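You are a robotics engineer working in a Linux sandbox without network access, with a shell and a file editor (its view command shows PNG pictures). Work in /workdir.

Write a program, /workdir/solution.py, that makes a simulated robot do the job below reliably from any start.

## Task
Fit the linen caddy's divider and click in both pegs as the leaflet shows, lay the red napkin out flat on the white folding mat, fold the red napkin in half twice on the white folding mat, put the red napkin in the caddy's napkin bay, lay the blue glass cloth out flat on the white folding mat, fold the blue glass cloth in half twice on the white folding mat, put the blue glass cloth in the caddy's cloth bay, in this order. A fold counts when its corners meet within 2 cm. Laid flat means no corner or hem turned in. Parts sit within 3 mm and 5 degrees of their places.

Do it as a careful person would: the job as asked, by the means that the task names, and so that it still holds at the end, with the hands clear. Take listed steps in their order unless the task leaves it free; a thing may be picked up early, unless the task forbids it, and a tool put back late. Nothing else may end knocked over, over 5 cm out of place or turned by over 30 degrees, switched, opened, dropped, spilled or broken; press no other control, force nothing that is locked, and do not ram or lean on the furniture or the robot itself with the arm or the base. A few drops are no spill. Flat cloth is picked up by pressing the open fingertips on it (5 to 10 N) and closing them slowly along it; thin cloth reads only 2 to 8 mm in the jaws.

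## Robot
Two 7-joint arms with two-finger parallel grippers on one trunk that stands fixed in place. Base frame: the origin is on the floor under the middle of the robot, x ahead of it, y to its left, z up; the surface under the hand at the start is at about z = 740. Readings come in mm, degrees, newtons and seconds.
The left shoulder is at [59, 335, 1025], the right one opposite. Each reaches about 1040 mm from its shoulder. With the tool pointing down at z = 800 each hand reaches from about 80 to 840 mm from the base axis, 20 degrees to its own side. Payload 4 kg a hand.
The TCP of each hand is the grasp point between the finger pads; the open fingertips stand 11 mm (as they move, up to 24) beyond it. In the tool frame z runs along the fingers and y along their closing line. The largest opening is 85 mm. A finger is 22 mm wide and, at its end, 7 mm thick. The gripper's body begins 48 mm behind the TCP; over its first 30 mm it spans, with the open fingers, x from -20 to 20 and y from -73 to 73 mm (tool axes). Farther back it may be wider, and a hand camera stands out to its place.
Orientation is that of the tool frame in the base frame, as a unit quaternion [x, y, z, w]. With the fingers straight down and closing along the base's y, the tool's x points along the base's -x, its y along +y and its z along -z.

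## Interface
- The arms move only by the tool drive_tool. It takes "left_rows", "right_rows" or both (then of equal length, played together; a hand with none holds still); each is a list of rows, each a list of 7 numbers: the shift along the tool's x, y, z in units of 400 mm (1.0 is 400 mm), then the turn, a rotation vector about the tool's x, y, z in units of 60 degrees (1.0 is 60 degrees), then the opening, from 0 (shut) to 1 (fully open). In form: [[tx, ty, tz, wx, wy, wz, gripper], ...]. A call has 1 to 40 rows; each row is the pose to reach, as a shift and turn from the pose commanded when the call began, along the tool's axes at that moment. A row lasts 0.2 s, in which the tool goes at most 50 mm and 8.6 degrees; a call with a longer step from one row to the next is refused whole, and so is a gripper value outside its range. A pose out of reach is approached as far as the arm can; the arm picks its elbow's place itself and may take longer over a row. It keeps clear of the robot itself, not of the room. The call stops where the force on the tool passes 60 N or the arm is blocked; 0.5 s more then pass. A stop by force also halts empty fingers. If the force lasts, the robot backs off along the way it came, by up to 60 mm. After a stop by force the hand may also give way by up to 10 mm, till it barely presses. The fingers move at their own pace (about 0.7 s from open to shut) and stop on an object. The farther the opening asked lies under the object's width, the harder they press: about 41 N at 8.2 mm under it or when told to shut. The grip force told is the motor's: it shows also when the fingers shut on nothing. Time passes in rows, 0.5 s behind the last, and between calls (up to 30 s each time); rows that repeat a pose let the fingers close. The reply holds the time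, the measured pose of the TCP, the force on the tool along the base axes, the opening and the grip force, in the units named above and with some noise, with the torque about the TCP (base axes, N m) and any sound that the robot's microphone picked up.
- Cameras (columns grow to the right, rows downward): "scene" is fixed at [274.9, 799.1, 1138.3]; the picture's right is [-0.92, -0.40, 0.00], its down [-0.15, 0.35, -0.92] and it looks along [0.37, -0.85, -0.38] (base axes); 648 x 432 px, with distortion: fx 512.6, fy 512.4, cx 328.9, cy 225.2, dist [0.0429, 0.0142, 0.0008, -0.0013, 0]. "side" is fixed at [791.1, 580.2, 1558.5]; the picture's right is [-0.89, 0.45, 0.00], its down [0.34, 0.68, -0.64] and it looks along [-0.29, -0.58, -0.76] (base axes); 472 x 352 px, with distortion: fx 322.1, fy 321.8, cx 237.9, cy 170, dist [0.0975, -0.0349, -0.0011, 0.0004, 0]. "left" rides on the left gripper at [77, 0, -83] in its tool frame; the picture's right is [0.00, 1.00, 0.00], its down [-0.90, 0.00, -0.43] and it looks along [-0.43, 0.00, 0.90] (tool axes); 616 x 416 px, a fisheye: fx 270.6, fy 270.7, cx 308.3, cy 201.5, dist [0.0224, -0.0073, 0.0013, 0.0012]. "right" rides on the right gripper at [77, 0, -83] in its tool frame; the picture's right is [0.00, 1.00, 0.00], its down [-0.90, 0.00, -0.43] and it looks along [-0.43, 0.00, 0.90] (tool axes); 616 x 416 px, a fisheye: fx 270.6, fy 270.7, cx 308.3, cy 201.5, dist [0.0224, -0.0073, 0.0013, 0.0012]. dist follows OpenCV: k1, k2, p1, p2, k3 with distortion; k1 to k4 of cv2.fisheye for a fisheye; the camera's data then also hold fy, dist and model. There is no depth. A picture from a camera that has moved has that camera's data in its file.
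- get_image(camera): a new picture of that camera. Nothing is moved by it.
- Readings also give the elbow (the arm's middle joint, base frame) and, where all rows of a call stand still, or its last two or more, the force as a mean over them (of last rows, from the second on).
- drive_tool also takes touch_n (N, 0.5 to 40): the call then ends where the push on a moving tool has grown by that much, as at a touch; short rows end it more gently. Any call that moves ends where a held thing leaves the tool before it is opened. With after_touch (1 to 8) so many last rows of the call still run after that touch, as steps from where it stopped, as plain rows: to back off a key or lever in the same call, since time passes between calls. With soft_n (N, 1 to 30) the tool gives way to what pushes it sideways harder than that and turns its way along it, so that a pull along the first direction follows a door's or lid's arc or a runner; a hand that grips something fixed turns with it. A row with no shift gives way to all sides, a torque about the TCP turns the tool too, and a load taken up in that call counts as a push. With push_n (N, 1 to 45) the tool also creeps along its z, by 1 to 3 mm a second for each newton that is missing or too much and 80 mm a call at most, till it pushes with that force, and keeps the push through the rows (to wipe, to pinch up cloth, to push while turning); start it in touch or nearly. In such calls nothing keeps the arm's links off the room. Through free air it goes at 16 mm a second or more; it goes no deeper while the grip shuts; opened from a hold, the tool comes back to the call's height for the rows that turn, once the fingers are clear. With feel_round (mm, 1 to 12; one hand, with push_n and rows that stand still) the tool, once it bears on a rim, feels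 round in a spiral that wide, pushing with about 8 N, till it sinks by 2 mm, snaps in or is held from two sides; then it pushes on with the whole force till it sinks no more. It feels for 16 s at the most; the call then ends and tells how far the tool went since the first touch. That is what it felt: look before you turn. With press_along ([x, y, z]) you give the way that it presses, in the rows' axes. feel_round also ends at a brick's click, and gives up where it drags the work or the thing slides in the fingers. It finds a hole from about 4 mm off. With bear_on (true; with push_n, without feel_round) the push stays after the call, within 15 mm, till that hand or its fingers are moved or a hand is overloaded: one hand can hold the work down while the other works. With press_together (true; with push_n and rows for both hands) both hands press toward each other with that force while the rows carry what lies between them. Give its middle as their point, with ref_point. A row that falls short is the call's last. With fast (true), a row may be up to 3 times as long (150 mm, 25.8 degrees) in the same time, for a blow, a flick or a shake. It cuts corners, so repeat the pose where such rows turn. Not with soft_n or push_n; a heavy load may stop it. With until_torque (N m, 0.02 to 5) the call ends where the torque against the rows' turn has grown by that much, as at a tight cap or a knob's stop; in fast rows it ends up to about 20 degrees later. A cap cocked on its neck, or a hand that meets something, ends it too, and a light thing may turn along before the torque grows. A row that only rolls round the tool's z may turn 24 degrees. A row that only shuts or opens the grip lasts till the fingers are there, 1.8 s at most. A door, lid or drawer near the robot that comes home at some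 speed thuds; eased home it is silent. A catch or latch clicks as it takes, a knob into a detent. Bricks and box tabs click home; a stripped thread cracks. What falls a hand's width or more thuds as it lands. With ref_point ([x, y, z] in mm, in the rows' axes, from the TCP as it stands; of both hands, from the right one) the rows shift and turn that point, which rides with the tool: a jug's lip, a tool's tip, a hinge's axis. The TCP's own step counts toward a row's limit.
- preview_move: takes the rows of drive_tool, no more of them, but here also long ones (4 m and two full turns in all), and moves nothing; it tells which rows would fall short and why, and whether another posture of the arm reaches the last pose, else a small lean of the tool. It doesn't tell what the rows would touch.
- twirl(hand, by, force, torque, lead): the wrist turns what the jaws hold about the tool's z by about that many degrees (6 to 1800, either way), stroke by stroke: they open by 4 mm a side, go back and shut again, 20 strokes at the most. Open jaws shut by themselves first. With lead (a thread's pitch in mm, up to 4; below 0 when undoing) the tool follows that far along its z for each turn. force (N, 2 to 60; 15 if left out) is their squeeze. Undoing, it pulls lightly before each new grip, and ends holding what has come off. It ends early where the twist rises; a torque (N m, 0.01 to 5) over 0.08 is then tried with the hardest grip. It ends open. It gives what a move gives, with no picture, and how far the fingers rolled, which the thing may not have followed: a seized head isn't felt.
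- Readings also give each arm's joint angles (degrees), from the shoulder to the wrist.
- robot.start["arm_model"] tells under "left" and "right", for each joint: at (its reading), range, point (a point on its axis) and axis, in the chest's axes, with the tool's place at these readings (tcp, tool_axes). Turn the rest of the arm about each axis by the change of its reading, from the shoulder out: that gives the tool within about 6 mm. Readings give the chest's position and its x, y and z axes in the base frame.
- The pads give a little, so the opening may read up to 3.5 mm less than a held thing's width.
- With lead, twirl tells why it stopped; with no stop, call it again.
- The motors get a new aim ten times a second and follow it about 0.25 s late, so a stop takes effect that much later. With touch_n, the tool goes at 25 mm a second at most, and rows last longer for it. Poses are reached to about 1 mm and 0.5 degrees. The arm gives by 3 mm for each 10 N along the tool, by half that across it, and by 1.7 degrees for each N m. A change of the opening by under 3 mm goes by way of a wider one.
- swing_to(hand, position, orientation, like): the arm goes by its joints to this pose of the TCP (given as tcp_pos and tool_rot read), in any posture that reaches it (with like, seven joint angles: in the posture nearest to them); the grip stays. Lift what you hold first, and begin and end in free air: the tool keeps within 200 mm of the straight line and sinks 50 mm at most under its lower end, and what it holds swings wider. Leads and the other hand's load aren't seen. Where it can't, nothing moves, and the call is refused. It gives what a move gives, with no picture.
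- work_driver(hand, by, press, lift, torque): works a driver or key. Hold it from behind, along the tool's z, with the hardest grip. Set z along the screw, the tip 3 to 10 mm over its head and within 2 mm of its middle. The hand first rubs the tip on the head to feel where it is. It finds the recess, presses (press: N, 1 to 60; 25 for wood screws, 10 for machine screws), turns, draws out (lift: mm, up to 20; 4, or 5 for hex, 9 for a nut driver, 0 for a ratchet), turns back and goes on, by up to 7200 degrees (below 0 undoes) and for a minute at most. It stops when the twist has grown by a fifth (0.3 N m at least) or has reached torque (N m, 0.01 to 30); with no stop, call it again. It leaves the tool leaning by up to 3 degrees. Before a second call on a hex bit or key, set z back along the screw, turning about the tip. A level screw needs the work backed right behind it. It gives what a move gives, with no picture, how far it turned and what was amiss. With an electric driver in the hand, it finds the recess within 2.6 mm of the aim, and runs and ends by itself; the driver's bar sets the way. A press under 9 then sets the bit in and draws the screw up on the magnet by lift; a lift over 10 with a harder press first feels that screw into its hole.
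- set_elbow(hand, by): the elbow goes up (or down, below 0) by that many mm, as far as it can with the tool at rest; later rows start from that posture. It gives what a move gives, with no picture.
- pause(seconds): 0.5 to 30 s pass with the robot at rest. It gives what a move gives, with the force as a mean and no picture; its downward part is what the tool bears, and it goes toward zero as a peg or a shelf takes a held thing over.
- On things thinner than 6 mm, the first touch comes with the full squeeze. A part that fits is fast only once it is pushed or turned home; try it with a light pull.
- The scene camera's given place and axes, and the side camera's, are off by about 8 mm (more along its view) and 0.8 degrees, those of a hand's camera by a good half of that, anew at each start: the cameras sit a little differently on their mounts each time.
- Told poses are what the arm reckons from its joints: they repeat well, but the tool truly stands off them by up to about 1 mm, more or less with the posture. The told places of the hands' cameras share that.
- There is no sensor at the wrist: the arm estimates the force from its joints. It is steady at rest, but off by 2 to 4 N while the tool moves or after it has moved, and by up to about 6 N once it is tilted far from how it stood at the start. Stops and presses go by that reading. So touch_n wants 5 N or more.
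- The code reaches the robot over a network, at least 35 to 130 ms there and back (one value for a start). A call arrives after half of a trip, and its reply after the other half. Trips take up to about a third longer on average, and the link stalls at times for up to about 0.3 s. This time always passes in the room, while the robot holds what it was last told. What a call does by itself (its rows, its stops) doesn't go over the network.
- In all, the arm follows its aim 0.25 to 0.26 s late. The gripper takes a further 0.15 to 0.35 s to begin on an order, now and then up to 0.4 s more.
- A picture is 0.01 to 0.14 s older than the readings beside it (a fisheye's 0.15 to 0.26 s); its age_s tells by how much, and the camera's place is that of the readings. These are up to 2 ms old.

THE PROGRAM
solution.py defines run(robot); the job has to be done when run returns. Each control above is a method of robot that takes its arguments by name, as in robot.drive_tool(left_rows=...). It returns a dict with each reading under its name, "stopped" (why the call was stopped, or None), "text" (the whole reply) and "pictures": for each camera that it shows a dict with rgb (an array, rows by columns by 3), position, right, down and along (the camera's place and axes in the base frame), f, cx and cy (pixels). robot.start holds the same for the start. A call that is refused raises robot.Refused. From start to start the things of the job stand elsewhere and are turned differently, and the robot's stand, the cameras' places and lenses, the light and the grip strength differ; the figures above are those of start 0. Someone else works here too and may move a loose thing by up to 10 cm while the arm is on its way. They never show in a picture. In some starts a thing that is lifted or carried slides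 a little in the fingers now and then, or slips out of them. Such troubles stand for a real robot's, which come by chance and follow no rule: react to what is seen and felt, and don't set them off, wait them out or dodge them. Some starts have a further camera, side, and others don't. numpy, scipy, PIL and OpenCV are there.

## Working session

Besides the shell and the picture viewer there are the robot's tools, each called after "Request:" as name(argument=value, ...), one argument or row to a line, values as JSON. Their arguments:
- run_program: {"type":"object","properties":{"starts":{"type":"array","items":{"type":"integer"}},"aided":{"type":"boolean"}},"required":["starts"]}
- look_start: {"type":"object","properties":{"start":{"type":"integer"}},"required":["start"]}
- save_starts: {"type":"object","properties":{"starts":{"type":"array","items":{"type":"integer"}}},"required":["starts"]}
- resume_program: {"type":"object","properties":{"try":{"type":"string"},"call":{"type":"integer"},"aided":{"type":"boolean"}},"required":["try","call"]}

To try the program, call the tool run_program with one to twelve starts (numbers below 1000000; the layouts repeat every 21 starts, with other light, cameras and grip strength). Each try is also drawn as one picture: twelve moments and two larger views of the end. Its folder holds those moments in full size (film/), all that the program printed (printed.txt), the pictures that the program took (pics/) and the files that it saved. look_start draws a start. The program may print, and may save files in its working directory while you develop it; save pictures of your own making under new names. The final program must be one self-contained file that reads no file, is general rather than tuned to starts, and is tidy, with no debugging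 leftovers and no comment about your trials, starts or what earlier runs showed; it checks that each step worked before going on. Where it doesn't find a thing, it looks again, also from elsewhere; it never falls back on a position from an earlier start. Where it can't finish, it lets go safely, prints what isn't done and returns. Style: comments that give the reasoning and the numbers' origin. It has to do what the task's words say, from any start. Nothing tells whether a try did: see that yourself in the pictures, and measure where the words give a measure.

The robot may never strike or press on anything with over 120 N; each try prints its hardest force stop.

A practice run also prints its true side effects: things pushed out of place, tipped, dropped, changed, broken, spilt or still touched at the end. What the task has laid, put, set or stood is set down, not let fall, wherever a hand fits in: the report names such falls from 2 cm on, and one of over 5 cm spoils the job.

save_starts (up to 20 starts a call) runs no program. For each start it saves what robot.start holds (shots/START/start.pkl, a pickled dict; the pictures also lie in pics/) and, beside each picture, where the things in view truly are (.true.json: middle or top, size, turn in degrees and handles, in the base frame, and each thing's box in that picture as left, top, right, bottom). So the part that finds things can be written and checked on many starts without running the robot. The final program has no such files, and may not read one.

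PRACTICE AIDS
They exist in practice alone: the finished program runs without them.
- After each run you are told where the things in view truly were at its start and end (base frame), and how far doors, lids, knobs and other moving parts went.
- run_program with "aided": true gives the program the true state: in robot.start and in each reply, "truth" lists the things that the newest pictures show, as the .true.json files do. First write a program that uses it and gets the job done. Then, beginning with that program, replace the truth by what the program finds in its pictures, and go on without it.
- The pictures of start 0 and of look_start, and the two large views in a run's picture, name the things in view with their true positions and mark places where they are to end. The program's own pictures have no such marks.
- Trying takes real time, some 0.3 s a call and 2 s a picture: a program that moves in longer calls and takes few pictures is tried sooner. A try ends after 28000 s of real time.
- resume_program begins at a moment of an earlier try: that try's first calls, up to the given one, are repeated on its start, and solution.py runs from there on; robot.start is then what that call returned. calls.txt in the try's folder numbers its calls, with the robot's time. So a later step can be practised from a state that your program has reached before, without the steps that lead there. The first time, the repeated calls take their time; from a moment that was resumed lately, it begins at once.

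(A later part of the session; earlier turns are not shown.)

View /workdir/view/a.png

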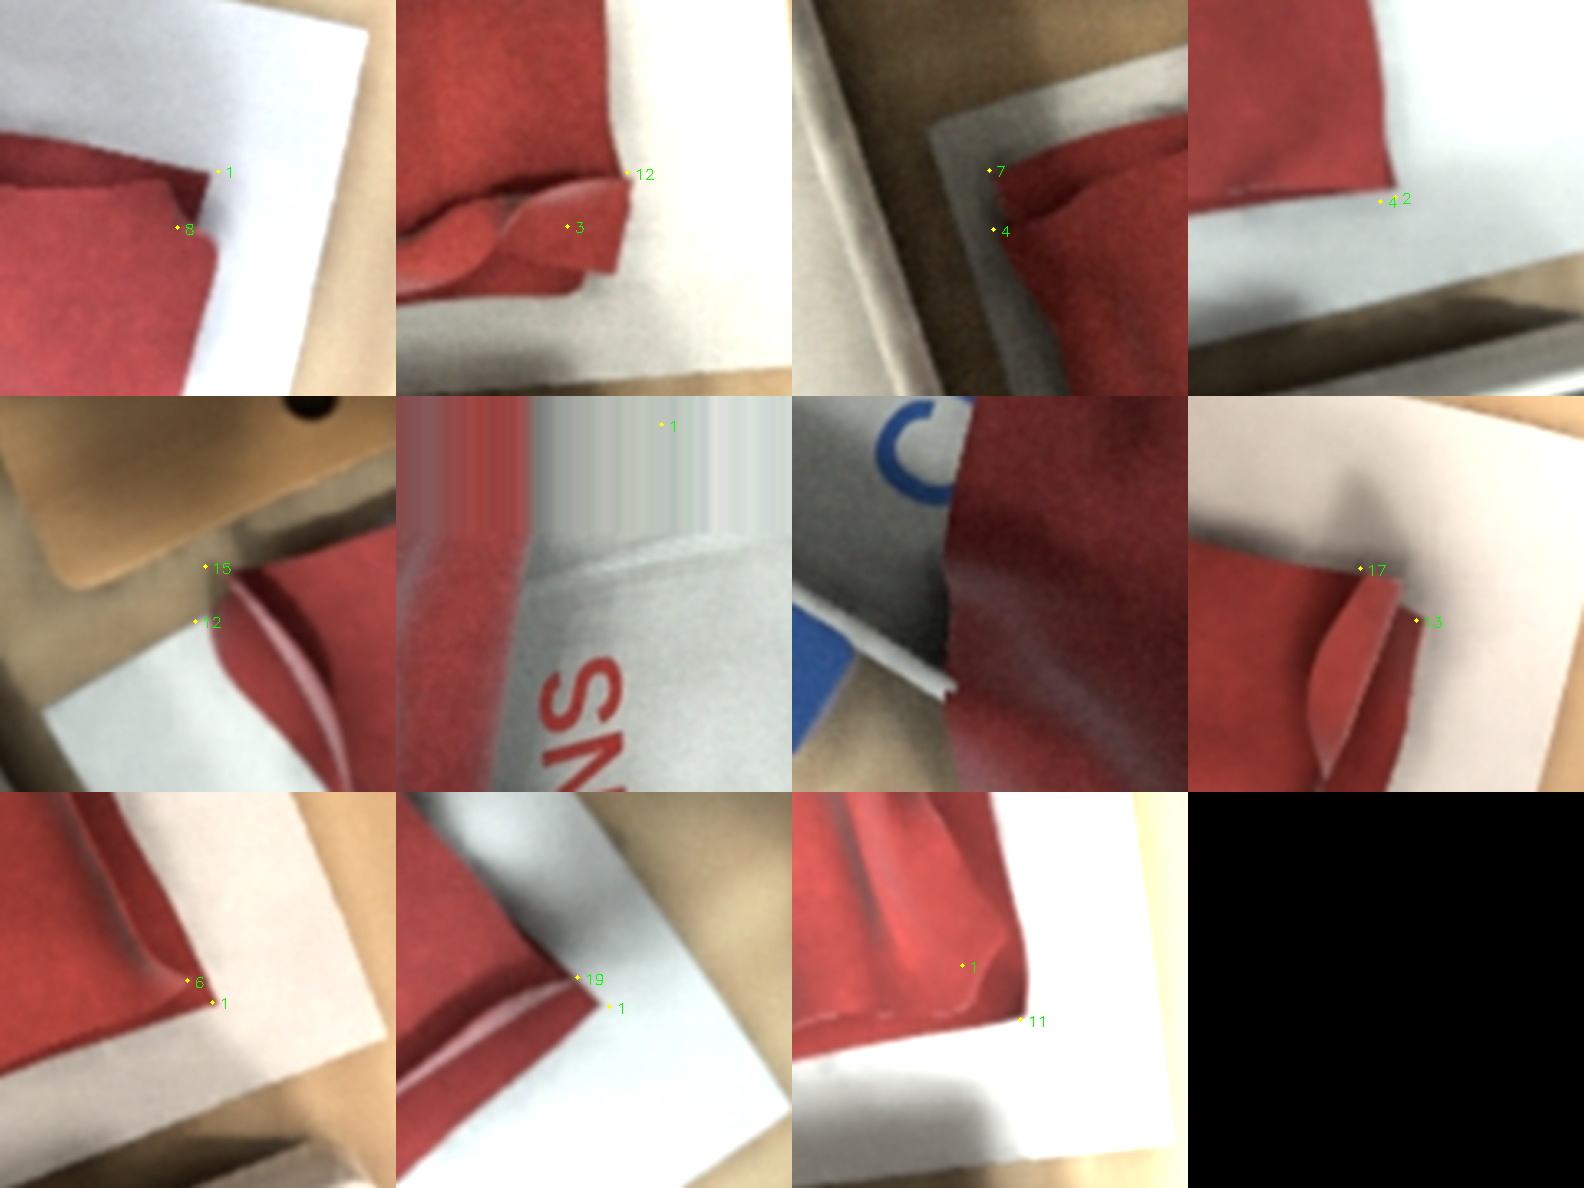

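```bash
cd /workdir && for s in 1766 1788 1835 1966; do echo "=== $s"; sed '/CHECKPOINT flat/q' runs/069_start$s/log.txt | grep -e MOVE -e pinched -e 'TRUTH down' -e 'TRUTH  t' -e DEFECTS -e 'flat?' -e nudged -e Laying -e smoothed -e square_up| cut -c1-215; done
```

```text
=== 1766
  TRUTH  t=41 [[-28, -304, -1], [-125, -212, -1], [-131, -256, -1], [-56, -340, -1]] open 0.25 top 71 d [133, 44, 112, 45, 113, 145]
 MOVE drag [0.8] [('c3', 42, 33, 'z-1')]
  pinched [('r', 'W42', 'lean0', 2.9)]  r:c0[11, -33, -17] r:c3[-36, -9, -15]
  TRUTH  t=72 [[7, -122, 1], [130, 10, 1], [14, 44, 9], [-67, -141, 1]] open 0.44 top 34 d [181, 121, 203, 77, 167, 249]
  TRUTH  t=75 [[7, -122, 1], [130, 10, 1], [14, 44, 9], [-67, -141, 1]] open 0.44 top 34 d [181, 121, 203, 77, 167, 249]
 MOVE pair 0.54 cost 17 [0.8, 0.53] [('c1', 0, -11, 'z1'), ('c3', 105, 5, 'z1')]
  pinched [('l', 'W42', 'lean0', 2.1), ('r', 'W51', 'lean0', 3.1)]  l:c1[-11, 0, 0] r:c3[-7, -52, -16]
  TRUTH down  l:c1[-11, 0, -1] r:c0[-14, -58, -16] t=110 [[79, -116, 13], [125, 135, 7], [-66, 31, 12], [37, -203, -1]] open 0.57 top 23 d [256, 218, 257, 97, 207, 350]
  TRUTH  t=119 [[86, -153, 13], [138, 112, 1], [-62, 15, 9], [105, -193, -1]] open 0.55 top 41 d [271, 223, 268, 46, 225, 307]
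 MOVE pair 0.66 cost 20 [0.95, 0.8] [('c1', -4, -7, 'z1'), ('c3', 1, 79, 'z-1')]
  pinched [('l', 'W32', 'lean0', 2.3), ('r', 'W42', 'lean0', 2.1)]  l:c1[6, 1, -1] r:c3[-80, 18, -7]
  TRUTH down  l:c1[8, 1, 0] r:c3[72, 57, -22] t=155 [[-27, -124, 1], [94, 118, 8], [-98, 62, 10], [-4, -212, 6]] open 0.58 top 23 d [271, 200, 290, 91, 200, 345]
  TRUTH  t=165 [[-27, -124, 1], [97, 119, 19], [-98, 62, 10], [-4, -212, 6]] open 0.59 top 23 d [274, 204, 290, 91, 200, 347]
 MOVE pair 0.67 cost 17 [0.95, 0.76] [('c2', -2, 1, 'z10'), ('c3', 0, 0, 'z6')]
  pinched [('l', 'W32', 'lean0', 1.6), ('r', 'W43', 'lean0', 1.6)]  l:c2[-6, 0, 8] r:c3[-1, 0, 32]
  TRUTH down  l:c2[-6, 0, 8] r:c3[-2, 0, 31] t=194 [[-134, -171, 6], [-128, 107, 3], [136, 117, 17], [147, -159, 37]] open 0.97 top 37 d [279, 265, 277, 283, 396, 385]
  TRUTH  t=205 [[-134, -171, 6], [-128, 107, 3], [153, 123, 1], [162, -172, 1]] open 0.99 top 13 d [279, 282, 296, 297, 412, 403]
  flat? gaps [9.4 2.9 1.8 0.9] waves 11 short 8 area 0.99
  DEFECTS  c0NR(in -6 side 0 z 6 gap 3) c1NL(in 12 side 1 z 3 gap 9) c2FL(in -5 side -6 z 1 gap 1) c3FR(in -1 side -2 z 1 gap 2) d [279, 282, 296, 297] open 0.99
  square_up [[-2, 22], [-10, 7], [-3, 14], [2, 21]]
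  smoothed -12 [('r', 'lean0', 'z-1.2', 72.3, [4.0, -2.0, 9.0])] 
  TRUTH  t=219 [[-134, -171, 6], [-129, 108, 1], [153, 123, 1], [162, -172, 1]] open 0.99 top 8 d [280, 283, 296, 297, 412, 405]
  flat? gaps [5.2 2.4 1.9 1.4] waves 12 short 9 area 0.99
  DEFECTS  c0NR(in -5 side 1 z 6 gap 2) c1NL(in 8 side 3 z 1 gap 5) c2FL(in -5 side -6 z 1 gap 1) c3FR(in -1 side -3 z 1 gap 2) d [280, 283, 296, 297] open 0.99
  square_up [[-4, 25], [-9, 9], [-3, 14], [2, 21]]
   nudged [[2, 21], [-4, 25]] -> [[0, 14, 0], [0, 21, 0], [3, 13, 0], [-5, 13, 0]]
  TRUTH  t=240 [[-134, -157, 6], [-129, 129, 1], [156, 136, 1], [157, -159, 1]] open 0.98 top 7 d [287, 286, 296, 292, 413, 407]
  flat? gaps [7.4 1.7 2.  2.1] waves 10 short 7 area 0.99
  DEFECTS  c0NR(in -4 side 2 z 6 gap 2) c1NL(in 10 side 2 z 1 gap 7) c2FL(in -4 side -4 z 1 gap 2) c3FR(in -3 side -4 z 1 gap 2) d [287, 286, 296, 292] open 0.98
  square_up [[-3, 2], [-10, -4], [4, 0], [0, 6]]
   nudged [[0, 6], [-10, -4]] -> [[-3, -1, 0], [0, 0, 0], [1, 1, 0], [0, 2, 0]]
  TRUTH  t=254 [[-137, -158, 6], [-129, 129, 1], [157, 137, 1], [157, -157, 1]] open 0.99 top 7 d [288, 287, 295, 295, 417, 405]
  flat? gaps [0.4 2.2 1.4 7.7] waves 11 short 1 area 1.00
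  DEFECTS  c0NR(in -3 side 0 z 6 gap 0) c1NL(in 9 side 2 z 1 gap 8) c2FL(in -4 side -3 z 1 gap 1) c3FR(in -2 side -4 z 1 gap 2) d [288, 287, 295, 295] open 0.99
  square_up [[-4, -4], [4, -1], [0, 5], [-3, 2]]
=== 1788
  TRUTH  t=42 [[22, -426, 1], [62, -489, -1], [144, -479, -1], [78, -405, -1]] open 0.23 top 79 d [74, 82, 99, 59, 133, 85]
 MOVE drag [0.79] [('c1', 7, 9, 'z-1')]
  pinched [('r', 'W42', 'lean0', 7.6)]  r:c1[-7, 8, -6]
  TRUTH  t=71 [[96, -188, 9], [94, -154, 3], [-2, 79, 1], [27, 0, 1]] open 0.32 top 35 d [34, 253, 84, 201, 285, 168]
 MOVE pair 0.51 cost 13 [0.95, 0.6] [('c2', -2, -2, 'z1'), ('c1', 16, 16, 'z3')]
  pinched [('l', 'W32', 'lean0', 0.0), ('r', 'W48', 'lean0', 3.6)]  l:c2[-2, 28, -10] r:c1[-13, 1, 6]
  pinched [('l', 'W41', 'lean0', 2.8)]  l:c2[-2, 0, 0]
  TRUTH down  l:c2[-1, 1, 0] r:c1[-13, 1, 6] t=113 [[47, -194, -1], [108, -154, 13], [114, 117, 10], [-59, -18, 12]] open 0.48 top 29 d [74, 272, 220, 206, 319, 216]
  TRUTH  t=126 [[49, -187, -1], [124, -160, 1], [112, 112, 20], [-59, -18, 12]] open 0.49 top 26 d [79, 273, 216, 201, 307, 232]
 MOVE pair 0.61 cost 16 [0.95, 0.78] [('c3', -1, -1, 'z12'), ('c1', 7, 8, 'z1')]
  pinched [('l', 'W32', 'lean0', 1.7), ('r', 'W42', 'lean0', 3.6)]  l:c3[0, 1, 13] r:c1[-10, 1, -2]
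  TRUTH down  l:c3[0, 1, 13] r:c1[-10, 2, -3] t=159 [[0, -151, 7], [133, -156, 4], [-44, -44, 26], [142, 86, 20]] open 0.43 top 39 d [134, 211, 228, 277, 117, 243]
  TRUTH  t=167 [[0, -162, 9], [137, -159, 1], [-45, -44, 25], [159, 68, 19]] open 0.42 top 29 d [137, 217, 234, 280, 127, 229]
 MOVE pair 0.69 cost 23 [0.95, 0.95] [('c3', 4, 2, 'z19'), ('c2', 0, 0, 'z25')]
  pinched [('l', 'W32', 'lean3', 2.0), ('r', 'W32', 'lean0', 2.8)]  l:c3[-8, -9, -3] r:c2[4, 1, 11]
  TRUTH down  l:c3[-26, 0, -7] r:c2[5, 1, 11] t=196 [[-163, 99, 6], [-147, -173, 4], [148, -151, 18], [122, 87, 1]] open 0.92 top 18 d [273, 297, 241, 286, 400, 375]
  TRUTH  t=204 [[-163, 99, 7], [-146, -173, 4], [160, -157, 3], [129, 89, 9]] open 0.92 top 21 d [273, 307, 249, 293, 413, 381]
  TRUTH  t=206 [[-163, 99, 7], [-146, -173, 4], [160, -157, 3], [129, 89, 9]] open 0.92 top 21 d [273, 307, 249, 293, 413, 381]
  flat? gaps [0.4 1.8 1.2 0.8] waves 9 short 22 area 0.95
  DEFECTS  c0NL(in -3 side -1 z 7 gap 0) c1NR(in -3 side -2 z 4 gap 2) c2FR(in -10 side -6 z 3 gap 1) c3FL(in 3 side -10 z 9 gap 1) d [273, 307, 249, 293] open 0.92
  square_up [[4, 17], [-11, 10], [5, -3], [15, 31]]
   nudged [[15, 31], [4, 17]] -> [[8, 12, 0], [10, 13, 1], [12, 17, 2], [2, 22, -8]]
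  TRUTH  t=222 [[-155, 111, 7], [-136, -160, 5], [172, -140, 5], [131, 111, 1]] open 0.97 top 18 d [272, 309, 255, 287, 413, 381]
  flat? gaps [1.8 0.9 1.2 1.3] waves 11 short 11 area 1.00
  DEFECTS  c0NL(in -5 side -0 z 7 gap 2) c1NR(in -4 side -2 z 5 gap 1) c2FR(in -3 side -2 z 5 gap 1) c3FL(in 13 side -12 z 1 gap 1) d [272, 309, 255, 287] open 0.97
  square_up [[-1, 9], [-17, -1], [-11, -16], [8, 8]]
   nudged [[8, 8], [-17, -1]] -> [[2, 1, 0], [-9, 5, 2], [-13, 0, -1], [-1, 1, 0]]
  TRUTH  t=236 [[-153, 112, 7], [-145, -155, 7], [159, -140, 4], [130, 112, 1]] open 0.94 top 13 d [268, 305, 254, 284, 402, 384]
  flat? gaps [1.6 2.2 1.3 4.7] waves 11 short 9 area 0.98
  DEFECTS  c0NL(in -4 side -1 z 7 gap 2) c1NR(in 0 side -2 z 7 gap 2) c2FR(in -4 side -2 z 4 gap 1) c3FL(in 19 side -13 z 1 gap 5) d [268, 305, 254, 284] open 0.94
  square_up [[-4, 9], [-6, 0], [2, -15], [4, 6]]
  smoothed -12 [('l', 'lean0', 'z-0.0', 71.1, [-6.0, -2.0, 8.0])] 
  TRUTH  t=251 [[-146, 118, 8], [-144, -151, 6], [160, -139, 4], [132, 114, 1]] open 0.95 top 10 d [270, 305, 255, 279, 401, 384]
  flat? gaps [ 2.1  1.9  1.5 10.9] waves 12 short 7 area 0.99
  DEFECTS  c0NL(in -5 side -1 z 8 gap 2) c1NR(in -0 side -2 z 6 gap 2) c2FR(in -4 side -3 z 4 gap 1) c3FL(in 20 side -9 z 1 gap 11) d [270, 305, 255, 279] open 0.95
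  square_up [[-11, 8], [-7, -1], [3, -11], [4, 4]]
  smoothed -12 [('l', 'lean0', 'z-0.5', 71.7, [-8.0, -2.0, 9.0])] 
  TRUTH  t=267 [[-146, 118, 8], [-144, -151, 6], [160, -139, 4], [134, 115, 1]] open 0.95 top 10 d [270, 305, 256, 281, 401, 386]
  flat? gaps [ 1.6  1.9  1.6 10.8] waves 12 short 6 area 0.98
  DEFECTS  c0NL(in -5 side -1 z 8 gap 2) c1NR(in 0 side -1 z 6 gap 2) c2FR(in -5 side -4 z 4 gap 2) c3FL(in 18 side -10 z 1 gap 11) d [270, 305, 256, 281] open 0.95
  square_up [[-11, 8], [-7, -1], [3, -11], [3, 4]]
   nudged [[-11, 8], [3, -11]] -> [[-7, 5, -1], [0, 1, 0], [1, -9, -1], [0, -2, 6]]
  TRUTH  t=281 [[-153, 123, 7], [-144, -150, 6], [161, -148, 3], [134, 113, 7]] open 0.97 top 18 d [274, 306, 263, 288, 416, 384]
  flat? gaps [1.1 0.6 8.5 1.3] waves 14 short 1 area 1.01
  DEFECTS  c0NL(in -4 side -1 z 7 gap 1) c1NR(in -1 side -2 z 6 gap 1) c2FR(in -2 side -2 z 3 gap 1) c3FL(in 15 side -9 z 7 gap 8) d [274, 306, 263, 288] open 0.97
  square_up [[-7, -4], [-1, -3], [6, 7], [-3, 1]]
   nudged [[6, 7], [-7, -4]] -> [[2, 0, -1], [-3, 0, 0], [0, 4, 0], [0, 2, -6]]
  TRUTH  t=295 [[-151, 123, 6], [-147, -150, 6], [161, -144, 3], [134, 115, 1]] open 0.98 top 11 d [274, 309, 261, 286, 412, 387]
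  flat? gaps [ 2.2  0.6 10.5  0.5] waves 12 short -0 area 1.02
  DEFECTS  c0NL(in -3 side -0 z 6 gap 0) c1NR(in 0 side -1 z 6 gap 2) c2FR(in -3 side -3 z 3 gap 1) c3FL(in 18 side -10 z 1 gap 11) d [274, 309, 261, 286] open 0.98
  square_up [[-4, -2], [0, -5], [3, 5], [-4, 2]]
=== 1835
  TRUTH  t=41 [[23, -424, 1], [63, -487, -1], [145, -477, -1], [79, -403, -1]] open 0.23 top 79 d [74, 82, 99, 59, 133, 85]
 MOVE drag [0.78] [('c3', 56, -47, 'z-1')]
  pinched [('r', 'W42', 'lean0', 3.2)]  r:c3[-48, 16, -14]
  TRUTH  t=72 [[28, -2, 32], [70, 76, 19], [142, -64, 1], [107, -154, 3]] open 0.42 top 34 d [90, 159, 96, 173, 133, 234]
 MOVE pair 0.47 cost 41 [0.8, 0.78] [('c2', -3, 2, 'z1'), ('c3', 76, -37, 'z3')]
  pinched [('l', 'W42', 'lean7', 1.6), ('r', 'W42', 'lean0', 2.8)]  l:c2[2, 0, -1] r:c3[-41, 36, -13]
  TRUTH down  l:c2[3, 0, -1] r:c3[-29, 49, -25] t=100 [[-173, -122, 23], [-147, 81, 19], [131, 77, 7], [113, -19, 3]] open 0.76 top 27 d [205, 279, 98, 305, 365, 280]
  TRUTH  t=110 [[-171, -133, 25], [-147, 81, 19], [142, 87, 9], [111, -17, 2]] open 0.78 top 26 d [216, 290, 109, 306, 384, 277]
  TRUTH  t=112 [[-171, -133, 25], [-147, 81, 19], [142, 87, 9], [111, -17, 2]] open 0.78 top 26 d [216, 290, 109, 306, 384, 277]
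 MOVE pair 0.47 cost 36 [0.8, 0.21] [('c2', 0, 1, 'z9'), ('c1', 5, 5, 'z19')]
  pinched [('l', 'W42', 'lean0', 2.0), ('r', 'W52', 'lean0', 2.8)]  l:c2[11, 1, 8] r:c1[9, 1, 17]
  TRUTH down  l:c2[10, 0, 8] r:c1[9, 1, 18] t=150 [[-120, -188, -1], [132, -147, 23], [113, 128, 14], [-131, 115, 1]] open 0.95 top 23 d [257, 276, 245, 304, 394, 373]
  TRUTH  t=158 [[-119, -188, -1], [137, -160, 13], [137, 135, 1], [-130, 115, 1]] open 0.98 top 15 d [258, 296, 268, 304, 413, 384]
  TRUTH  t=161 [[-119, -188, -1], [137, -160, 13], [137, 135, 1], [-130, 115, 1]] open 0.98 top 15 d [258, 296, 268, 304, 413, 384]
  TRUTH  t=164 [[-119, -188, -1], [137, -160, 13], [137, 135, 1], [-130, 115, 1]] open 0.98 top 15 d [258, 296, 268, 304, 413, 384]
  flat? gaps [ 0.6  3.  15.2  3.1] waves 12 short 4 area 1.01
  DEFECTS  c0NR(in -2 side 0 z -1 gap 3) c1FR(in 17 side 3 z 13 gap 15) c2FL(in -2 side -10 z 1 gap 3) c3NL(in -2 side -2 z 1 gap 1) d [258, 296, 268, 304] open 0.98
  square_up [[3, 35], [-7, 27], [-1, 11], [6, 22]]
   nudged [[6, 22], [3, 35]] -> [[0, 0, 0], [0, 0, 1], [5, 0, 0], [0, 0, 0]]
  TRUTH  t=188 [[-119, -188, -1], [137, -160, 14], [142, 135, 1], [-130, 115, 1]] open 0.98 top 15 d [258, 296, 273, 304, 416, 384]
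  TRUTH  t=191 [[-119, -188, -1], [137, -160, 14], [142, 135, 1], [-130, 115, 1]] open 0.98 top 15 d [258, 296, 273, 304, 416, 384]
  TRUTH  t=194 [[-119, -188, -1], [137, -160, 14], [142, 135, 1], [-130, 115, 1]] open 0.98 top 15 d [258, 296, 273, 304, 416, 384]
  flat? gaps [ 1.   2.1 14.1  3. ] waves 12 short 3 area 1.01
  DEFECTS  c0NR(in -3 side 0 z -1 gap 2) c1FR(in 15 side 4 z 14 gap 14) c2FL(in -1 side -5 z 1 gap 3) c3NL(in -1 side -2 z 1 gap 1) d [258, 296, 273, 304] open 0.98
  square_up [[3, 34], [-7, 27], [-1, 9], [5, 19]]
   nudged [[5, 19], [3, 34]] -> [[0, 0, 0], [0, 0, 0], [0, 0, 0], [0, 0, 0]]
  TRUTH  t=214 [[-119, -188, -1], [137, -160, 14], [142, 135, 1], [-130, 115, 1]] open 0.98 top 15 d [258, 296, 273, 304, 416, 384]
  TRUTH  t=216 [[-119, -188, -1], [137, -160, 14], [142, 135, 1], [-130, 115, 1]] open 0.98 top 15 d [258, 296, 273, 304, 416, 384]
  TRUTH  t=219 [[-119, -188, -1], [137, -160, 14], [142, 135, 1], [-130, 115, 1]] open 0.98 top 15 d [258, 296, 273, 304, 416, 384]
  flat? gaps [ 0.5  1.8 14.7  2.5] waves 11 short 4 area 1.01
  DEFECTS  c0NR(in -3 side 1 z -1 gap 2) c1FR(in 16 side 4 z 14 gap 15) c2FL(in -2 side -5 z 1 gap 2) c3NL(in -2 side -2 z 1 gap 1) d [258, 296, 273, 304] open 0.98
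  square_up [[3, 35], [-7, 27], [-1, 9], [6, 20]]
  smoothed -12 [('r', 'lean0', 'z-0.5', 72.0, [-4.0, 0.0, 10.0])] 
  TRUTH  t=233 [[-119, -188, -1], [142, -161, 1], [142, 135, 1], [-130, 115, 1]] open 1.0 top 10 d [263, 297, 273, 304, 416, 388]
  TRUTH  t=236 [[-119, -188, -1], [142, -161, 1], [142, 135, 1], [-130, 115, 1]] open 1.0 top 10 d [263, 297, 273, 304, 416, 388]
  TRUTH  t=238 [[-119, -188, -1], [142, -161, 1], [142, 135, 1], [-130, 115, 1]] open 1.0 top 10 d [263, 297, 273, 304, 416, 388]
  flat? gaps [0.8 1.9 9.1 2. ] waves 11 short 1 area 1.03
  DEFECTS  c0NR(in -3 side -0 z -1 gap 2) c1FR(in 17 side 2 z 1 gap 9) c2FL(in -2 side -4 z 1 gap 2) c3NL(in -1 side -2 z 1 gap 1) d [263, 297, 273, 304] open 1.0
  square_up [[4, 35], [-6, 26], [-5, 13], [7, 19]]
  smoothed -12 [('r', 'lean0', 'z-0.8', 72.0, [-3.0, 2.0, 8.0])] 
  TRUTH  t=252 [[-118, -189, -1], [142, -162, 1], [142, 134, 1], [-130, 115, 1]] open 1.0 top 10 d [262, 297, 273, 305, 416, 389]
  TRUTH  t=255 [[-118, -189, -1], [142, -162, 1], [142, 134, 1], [-130, 115, 1]] open 1.0 top 10 d [262, 297, 273, 305, 416, 389]
  TRUTH  t=258 [[-118, -189, -1], [142, -162, 1], [142, 134, 1], [-130, 115, 1]] open 1.0 top 10 d [262, 297, 273, 305, 416, 389]
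  flat? gaps [1.3 1.8 7.9 1.5] waves 10 short 2 area 1.03
  DEFECTS  c0NR(in -3 side -1 z -1 gap 2) c1FR(in 15 side 4 z 1 gap 8) c2FL(in -2 side -4 z 1 gap 2) c3NL(in -1 side -2 z 1 gap 1) d [262, 297, 273, 305] open 1.0
  square_up [[5, 34], [-7, 27], [-5, 11], [7, 20]]
   nudged [[7, 20], [5, 34]] -> [[0, 0, 0], [0, 0, 0], [0, 0, 0], [0, 0, 0]]
  TRUTH  t=278 [[-118, -189, -1], [142, -162, 1], [142, 134, 1], [-130, 115, 1]] open 1.0 top 10 d [262, 297, 273, 305, 416, 389]
  TRUTH  t=280 [[-118, -189, -1], [142, -162, 1], [142, 134, 1], [-130, 115, 1]] open 1.0 top 10 d [262, 297, 273, 305, 416, 389]
  TRUTH  t=283 [[-118, -189, -1], [142, -162, 1], [142, 134, 1], [-130, 115, 1]] open 1.0 top 10 d [262, 297, 273, 305, 416, 389]
  flat? gaps [0.9 2.6 6.8 1.8] waves 10 short 2 area 1.03
  DEFECTS  c0NR(in -2 side -1 z -1 gap 3) c1FR(in 14 side 3 z 1 gap 7) c2FL(in -2 side -4 z 1 gap 2) c3NL(in -3 side -2 z 1 gap 1) d [262, 297, 273, 305] open 1.0
  square_up [[3, 35], [-6, 27], [-4, 10], [6, 20]]
   nudged [[6, 20], [3, 35]] -> [[0, 0, 0], [0, 0, 0], [1, 1, 0], [0, 0, 0]]
  TRUTH  t=303 [[-118, -189, -1], [142, -162, 1], [143, 135, 1], [-130, 115, 1]] open 1.0 top 10 d [262, 298, 274, 305, 417, 389]
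  TRUTH  t=306 [[-118, -189, -1], [142, -162, 1], [143, 135, 1], [-130, 115, 1]] open 1.0 top 10 d [262, 298, 274, 305, 417, 389]
  TRUTH  t=308 [[-118, -189, -1], [142, -162, 1], [143, 135, 1], [-130, 115, 1]] open 1.0 top 10 d [262, 298, 274, 305, 417, 389]
  flat? gaps [1.  2.7 7.4 1.7] waves 11 short 1 area 1.03
  DEFECTS  c0NR(in -2 side -2 z -1 gap 3) c1FR(in 14 side 3 z 1 gap 7) c2FL(in -2 side -3 z 1 gap 2) c3NL(in -2 side -1 z 1 gap 1) d [262, 298, 274, 305] open 1.0
  square_up [[4, 35], [-6, 27], [-4, 11], [6, 18]]
   nudged [[6, 18], [4, 35]] -> [[0, 0, 0], [0, 0, 0], [1, 0, 0], [0, 0, 0]]
  TRUTH  t=328 [[-118, -189, -1], [142, -162, 1], [144, 135, 1], [-130, 115, 1]] open 1.0 top 11 d [262, 298, 275, 305, 418, 389]
  TRUTH  t=331 [[-118, -189, -1], [142, -162, 1], [144, 135, 1], [-130, 115, 1]] open 1.0 top 11 d [262, 298, 275, 305, 418, 389]
  TRUTH  t=334 [[-118, -189, -1], [142, -162, 1], [144, 135, 1], [-130, 115, 1]] open 1.0 top 11 d [262, 298, 275, 305, 418, 389]
  flat? gaps [1.3 1.9 7.9 1.5] waves 9 short 0 area 1.03
  DEFECTS  c0NR(in -3 side -0 z -1 gap 2) c1FR(in 15 side 4 z 1 gap 8) c2FL(in -1 side -1 z 1 gap 1) c3NL(in -1 side -1 z 1 gap 1) d [262, 298, 275, 305] open 1.0
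  square_up [[5, 35], [-7, 27], [-5, 11], [7, 17]]
   nudged [[7, 17], [5, 35]] -> [[4, 2, 0], [2, 5, 0], [2, 5, 0], [1, 1, 0]]
  TRUTH  t=354 [[-114, -187, -1], [144, -157, 1], [146, 140, 1], [-129, 116, 1]] open 1.0 top 11 d [260, 298, 277, 304, 419, 387]
  TRUTH  t=356 [[-114, -187, -1], [144, -157, 1], [146, 140, 1], [-129, 116, 1]] open 1.0 top 11 d [260, 298, 277, 304, 419, 387]
  TRUTH  t=359 [[-114, -187, -1], [144, -157, 1], [146, 140, 1], [-129, 116, 1]] open 1.0 top 11 d [260, 298, 277, 304, 419, 387]
  flat? gaps [0.8 2.6 7.5 1.5] waves 9 short 3 area 1.03
  DEFECTS  c0NR(in -3 side -1 z -1 gap 3) c1FR(in 15 side 4 z 1 gap 8) c2FL(in -1 side 1 z 1 gap 1) c3NL(in -3 side -2 z 1 gap 1) d [260, 298, 277, 304] open 1.0
=== 1966
  TRUTH  t=41 [[22, -425, 1], [62, -488, -1], [144, -478, -1], [78, -404, -1]] open 0.23 top 79 d [74, 82, 99, 59, 133, 85]
 MOVE drag [0.8] [('c1', 8, 9, 'z-1')]
  pinched [('r', 'W42', 'lean0', 6.8)]  r:c1[-8, 6, -6]
  TRUTH  t=70 [[44, -177, -1], [103, -196, 6], [21, 82, 1], [9, -14, 1]] open 0.34 top 37 d [62, 290, 97, 166, 261, 204]
 MOVE pair 0.59 cost 15 [0.95, 0.8] [('c2', -2, 0, 'z1'), ('c1', 1, 16, 'z6')]
  pinched [('l', 'W32', 'lean0', 1.5), ('r', 'W42', 'lean0', 2.9)]  l:c2[4, 0, -2] r:c1[-20, 1, 2]
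  TRUTH down  l:c2[5, 1, -1] r:c1[-15, -1, -6] t=103 [[-102, -181, -1], [108, -156, 5], [121, 143, 9], [-103, 120, 1]] open 0.82 top 27 d [212, 300, 226, 302, 394, 348]
  TRUTH  t=112 [[-96, -180, -1], [109, -151, 3], [116, 150, 3], [-103, 120, 1]] open 0.83 top 19 d [208, 302, 222, 301, 393, 345]
  flat? gaps [1.3 2.3 4.8 6.1] waves 20 short 40 area 0.86
  DEFECTS  c0NR(in -4 side 4 z -1 gap 2) c1FR(in 21 side 11 z 3 gap 5) c2FL(in -3 side -24 z 3 gap 6) c3NL(in -4 side -2 z 1 gap 1) d [208, 302, 222, 301] open 0.83
  square_up [[-20, 31], [-28, 20], [25, 0], [22, 16]]
   nudged [[22, 16], [-20, 31]] -> [[6, 16, 2], [4, 7, 1], [5, 1, 10], [7, 18, 0]]
  TRUTH  t=129 [[-90, -164, 1], [113, -144, 4], [121, 151, 13], [-96, 138, 1]] open 0.82 top 18 d [205, 296, 218, 303, 380, 352]
  flat? gaps [1.4 1.  5.6 1.9] waves 11 short 42 area 0.86
  DEFECTS  c0NR(in -3 side 2 z 1 gap 1) c1FR(in 18 side 11 z 4 gap 6) c2FL(in 9 side -20 z 13 gap 2) c3NL(in -5 side -3 z 1 gap 1) d [205, 296, 218, 303] open 0.82
  square_up [[-27, 13], [-30, 3], [24, -8], [14, 4]]
  smoothed -12 [('r', 'lean0', 'z-0.8', 71.5, [-3.0, 3.0, 10.0])] 
  TRUTH  t=142 [[-89, -164, 1], [112, -146, 2], [119, 148, 14], [-96, 139, 1]] open 0.83 top 14 d [202, 295, 216, 304, 376, 354]
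  flat? gaps [1.2 0.3 1.5 1. ] waves 10 short 41 area 0.86
  DEFECTS  c0NR(in -3 side 4 z 1 gap 0) c1FR(in 18 side 17 z 2 gap 2) c2FL(in 10 side -22 z 14 gap 1) c3NL(in -5 side -3 z 1 gap 1) d [202, 295, 216, 304] open 0.83
  square_up [[-26, 12], [-33, 4], [21, -9], [14, 7]]
   nudged [[-26, 12], [-33, 4]] -> [[-17, 3, 0], [0, 0, -1], [-8, -2, -6], [-4, 3, 0]]
  TRUTH  t=157 [[-106, -161, 1], [112, -146, 1], [111, 146, 8], [-100, 142, 1]] open 0.84 top 17 d [219, 293, 212, 304, 377, 359]
  flat? gaps [2.8 1.  3.9 1.6] waves 11 short 28 area 0.88
  DEFECTS  c0NR(in 0 side -0 z 1 gap 3) c1FR(in 14 side 9 z 1 gap 1) c2FL(in 17 side -28 z 8 gap 4) c3NL(in -5 side -2 z 1 gap 2) d [219, 293, 212, 304] open 0.84
  square_up [[-13, 1], [27, -7], [11, 9], [-24, 10]]
   nudged [[-24, 10], [27, -7]] -> [[24, -3, 0], [22, -6, 0], [0, -1, -2], [0, -2, 0]]
  TRUTH  t=174 [[-82, -164, 1], [134, -152, 1], [111, 145, 6], [-100, 140, 1]] open 0.83 top 16 d [217, 298, 212, 305, 365, 375]
  flat? gaps [1.5 0.7 3.1 2.2] waves 12 short 26 area 0.86
  DEFECTS  c0NR(in -3 side 0 z 1 gap 1) c1FR(in 17 side 14 z 1 gap 3) c2FL(in 14 side -29 z 6 gap 2) c3NL(in -2 side -0 z 1 gap 2) d [217, 298, 212, 305] open 0.83
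  square_up [[-19, 11], [-37, 2], [2, -4], [14, 11]]
   nudged [[-19, 11], [-37, 2]] -> [[-37, 6, 0], [0, 0, 0], [1, -4, -1], [-2, 2, 0]]
  TRUTH  t=189 [[-119, -158, 1], [134, -152, 1], [112, 141, 5], [-102, 142, 1]] open 0.85 top 21 d [254, 294, 215, 301, 379, 378]
  flat? gaps [ 3.1 11.3  2.6  0.9] waves 18 short 22 area 0.88
  DEFECTS  c0NR(in -1 side 1 z 1 gap 3) c1FR(in 12 side 5 z 1 gap 11) c2FL(in 13 side -26 z 5 gap 3) c3NL(in -3 side -0 z 1 gap 1) d [254, 294, 215, 301] open 0.85
  square_up [[-2, -1], [9, -2], [13, 16], [-20, 10]]
  smoothed -12 [('r', 'lean0', 'z-1.2', 71.9, [-3.0, 3.0, 10.0])] 
  TRUTH  t=203 [[-115, -159, 1], [125, -152, 1], [111, 138, 5], [-102, 142, 1]] open 0.86 top 21 d [241, 291, 214, 302, 374, 372]
  flat? gaps [ 1.8 16.4  3.9  2. ] waves 17 short 17 area 0.89
  DEFECTS  c0NR(in -2 side 0 z 1 gap 2) c1FR(in 26 side 21 z 1 gap 16) c2FL(in 16 side -29 z 5 gap 4) c3NL(in -2 side -0 z 1 gap 2) d [241, 291, 214, 302] open 0.86
  square_up [[-4, -2], [-1, -2], [13, 19], [-16, 9]]
  smoothed -12 [('r', 'lean0', 'z-0.8', 71.9, [-3.0, 5.0, 9.0])] 
  TRUTH  t=216 [[-112, -160, 1], [126, -152, 1], [109, 136, 5], [-102, 142, 1]] open 0.87 top 20 d [239, 289, 212, 303, 370, 373]
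  flat? gaps [ 1.2 16.4  3.4  1.3] waves 15 short 19 area 0.90
  DEFECTS  c0NR(in -2 side 1 z 1 gap 1) c1FR(in 28 side 21 z 1 gap 16) c2FL(in 17 side -30 z 5 gap 3) c3NL(in -3 side -1 z 1 gap 1) d [239, 289, 212, 303] open 0.87
  square_up [[-7, 0], [-3, -1], [13, 20], [-18, 9]]
 MOVE pair 0.90 cost 38 [0.95, 0.95] [('c3', -3, 0, 'z1'), ('c0', -2, 0, 'z1')]
  pinched [('l', 'W32', 'lean0', 2.4), ('r', 'W32', 'lean-11', 0.0)]  l:c3[-1, 0, 1] r:c0[3, 26, -16]
  pinched [('r', 'W41', 'lean-12', 0.0)]  r:c0[1, 29, -9]
  pinched [('r', 'W50', 'lean-11', 1.1)]  r:c0[3, 8, -5]
Laying out the blue cloth: the fingers missed the cloth.
  TRUTH  t=255 [[-101, -155, 7], [122, -152, 1], [108, 135, 5], [-93, 130, 1]] open 0.86 top 18 d [224, 288, 202, 286, 358, 356]
  flat? gaps [ 7.2 14.4  2.2  8.8] waves 15 short 25 area 0.90
  DEFECTS  c0NR(in -1 side -9 z 7 gap 7) c1FR(in 27 side 15 z 1 gap 14) c2FL(in 14 side -26 z 5 gap 2) c3NL(in 9 side 1 z 1 gap 9) d [224, 288, 202, 286] open 0.86
  square_up [[-10, -11], [6, 4], [19, 20], [-18, 13]]
 MOVE pair 0.61 cost 13 [0.95, 0.95] [('c2', 16, -26, 'z5'), ('c1', 16, 15, 'z1')]
  pinched [('l', 'W32', 'lean0', 2.9), ('r', 'W32', 'lean0', 2.9)]  l:c2[-29, -3, -1] r:c1[-10, 2, -10]
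  TRUTH down  l:c2[-12, -11, -1] r:c1[-11, -6, -9] t=284 [[-132, -142, 2], [102, -147, 1], [114, 148, 5], [-108, 155, 1]] open 0.89 top 22 d [235, 296, 223, 298, 381, 369]
  TRUTH  t=293 [[-132, -142, 2], [107, -148, 1], [112, 145, 1], [-105, 155, 1]] open 0.89 top 17 d [240, 294, 218, 299, 378, 371]
  flat? gaps [ 0.5 19.1  1.2  6.8] waves 12 short 21 area 0.94
  DEFECTS  c0NR(in -2 side 1 z 2 gap 0) c1FR(in 28 side 19 z 1 gap 19) c2FL(in 13 side -16 z 1 gap 1) c3NL(in 6 side -1 z 1 gap 7) d [240, 294, 218, 299] open 0.89
  square_up [[2, -12], [6, 5], [13, 12], [-21, -4]]
  smoothed -13 [('l', 'lean12', 'z-0.8', 70.8, [3.0, -3.0, 7.0]), ('r', 'lean0', 'z-0.8', 72.4, [-5.0, 4.0, 9.0])] 
  TRUTH  t=308 [[-127, -143, 3], [108, -148, 1], [109, 140, 1], [-105, 153, 1]] open 0.89 top 16 d [236, 289, 215, 297, 369, 370]
  flat? gaps [ 0.5 13.6  1.   2.6] waves 11 short 25 area 0.93
  DEFECTS  c0NR(in -2 side -0 z 3 gap 0) c1FR(in 25 side 18 z 1 gap 14) c2FL(in 16 side -15 z 1 gap 1) c3NL(in 5 side -2 z 1 gap 3) d [236, 289, 215, 297] open 0.89
  square_up [[-2, -12], [9, 2], [15, 13], [-22, -3]]
  smoothed -12 [('r', 'lean0', 'z-1.0', 71.9, [-4.0, 4.0, 9.0])] 
  TRUTH  t=322 [[-127, -143, 2], [107, -148, 1], [107, 139, 2], [-104, 154, 1]] open 0.9 top 16 d [235, 288, 212, 298, 367, 369]
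  flat? gaps [ 0.8 14.2  0.9  3.9] waves 11 short 24 area 0.94
  DEFECTS  c0NR(in -2 side -2 z 2 gap 1) c1FR(in 27 side 18 z 1 gap 14) c2FL(in 18 side -17 z 2 gap 1) c3NL(in 6 side -2 z 1 gap 4) d [235, 288, 212, 298] open 0.9
  square_up [[-1, -14], [9, 4], [14, 15], [-22, -5]]
  smoothed -12 [('r', 'lean0', 'z-0.6', 71.9, [-3.0, 3.0, 9.0])] 
  TRUTH  t=335 [[-126, -144, 2], [106, -147, 1], [107, 138, 2], [-103, 154, 1]] open 0.9 top 16 d [233, 286, 211, 299, 367, 367]
  flat? gaps [ 1.3 10.   1.   3. ] waves 10 short 25 area 0.94
  DEFECTS  c0NR(in -3 side -0 z 2 gap 1) c1FR(in 26 side 17 z 1 gap 10) c2FL(in 19 side -17 z 2 gap 1) c3NL(in 5 side -2 z 1 gap 3) d [233, 286, 211, 299] open 0.9
  square_up [[-2, -12], [11, 3], [15, 14], [-23, -4]]
   nudged [[-23, -4], [15, 14]] -> [[8, 9, 1], [3, 0, 0], [16, 9, 4], [13, 6, 0]]
  TRUTH  t=352 [[-118, -135, 3], [109, -147, 1], [123, 147, 6], [-90, 160, 1]] open 0.87 top 16 d [228, 295, 214, 297, 372, 367]
  flat? gaps [0.8 4.3 7.1 2.6] waves 14 short 24 area 0.92
  DEFECTS  c0NR(in -2 side 1 z 3 gap 1) c1FR(in 19 side 18 z 1 gap 4) c2FL(in 15 side -17 z 6 gap 7) c3NL(in 5 side -2 z 1 gap 3) d [228, 295, 214, 297] open 0.87
```

```bash
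cd /workdir && python3 dev/sheet.py 200 10 '069*1788/look*.jpg' '069*1835/look*.jpg' '069*1966/look*.jpg' '069*1887/look*.jpg'; cat dev/sheet.py
```

```text
import sys,glob,cv2,numpy as np,os
fs=[f for a in sys.argv[3:] for f in sorted(glob.glob('/workdir/runs/'+a),key=os.path.getmtime)]
H=int(sys.argv[1]); n=int(sys.argv[2]); ims=[]
for f in fs:
    im=cv2.imread(f); 
    if 'snap' in f and 'scene' in f: im=im[100:400,130:530]
    im=cv2.resize(im,(int(im.shape[1]*H/im.shape[0]),H)); cv2.putText(im,os.path.basename(f)[:-4],(3,H-5),0,0.5,(0,255,255),1); ims.append(im)
rows=[np.hstack(ims[k:k+n]) for k in range(0,len(ims),n)]; W=max(r.shape[1] for r in rows)
cv2.imwrite('/workdir/view/a.png',np.vstack([np.pad(r,((0,0),(0,W-r.shape[1]),(0,0))) for r in rows]))
```

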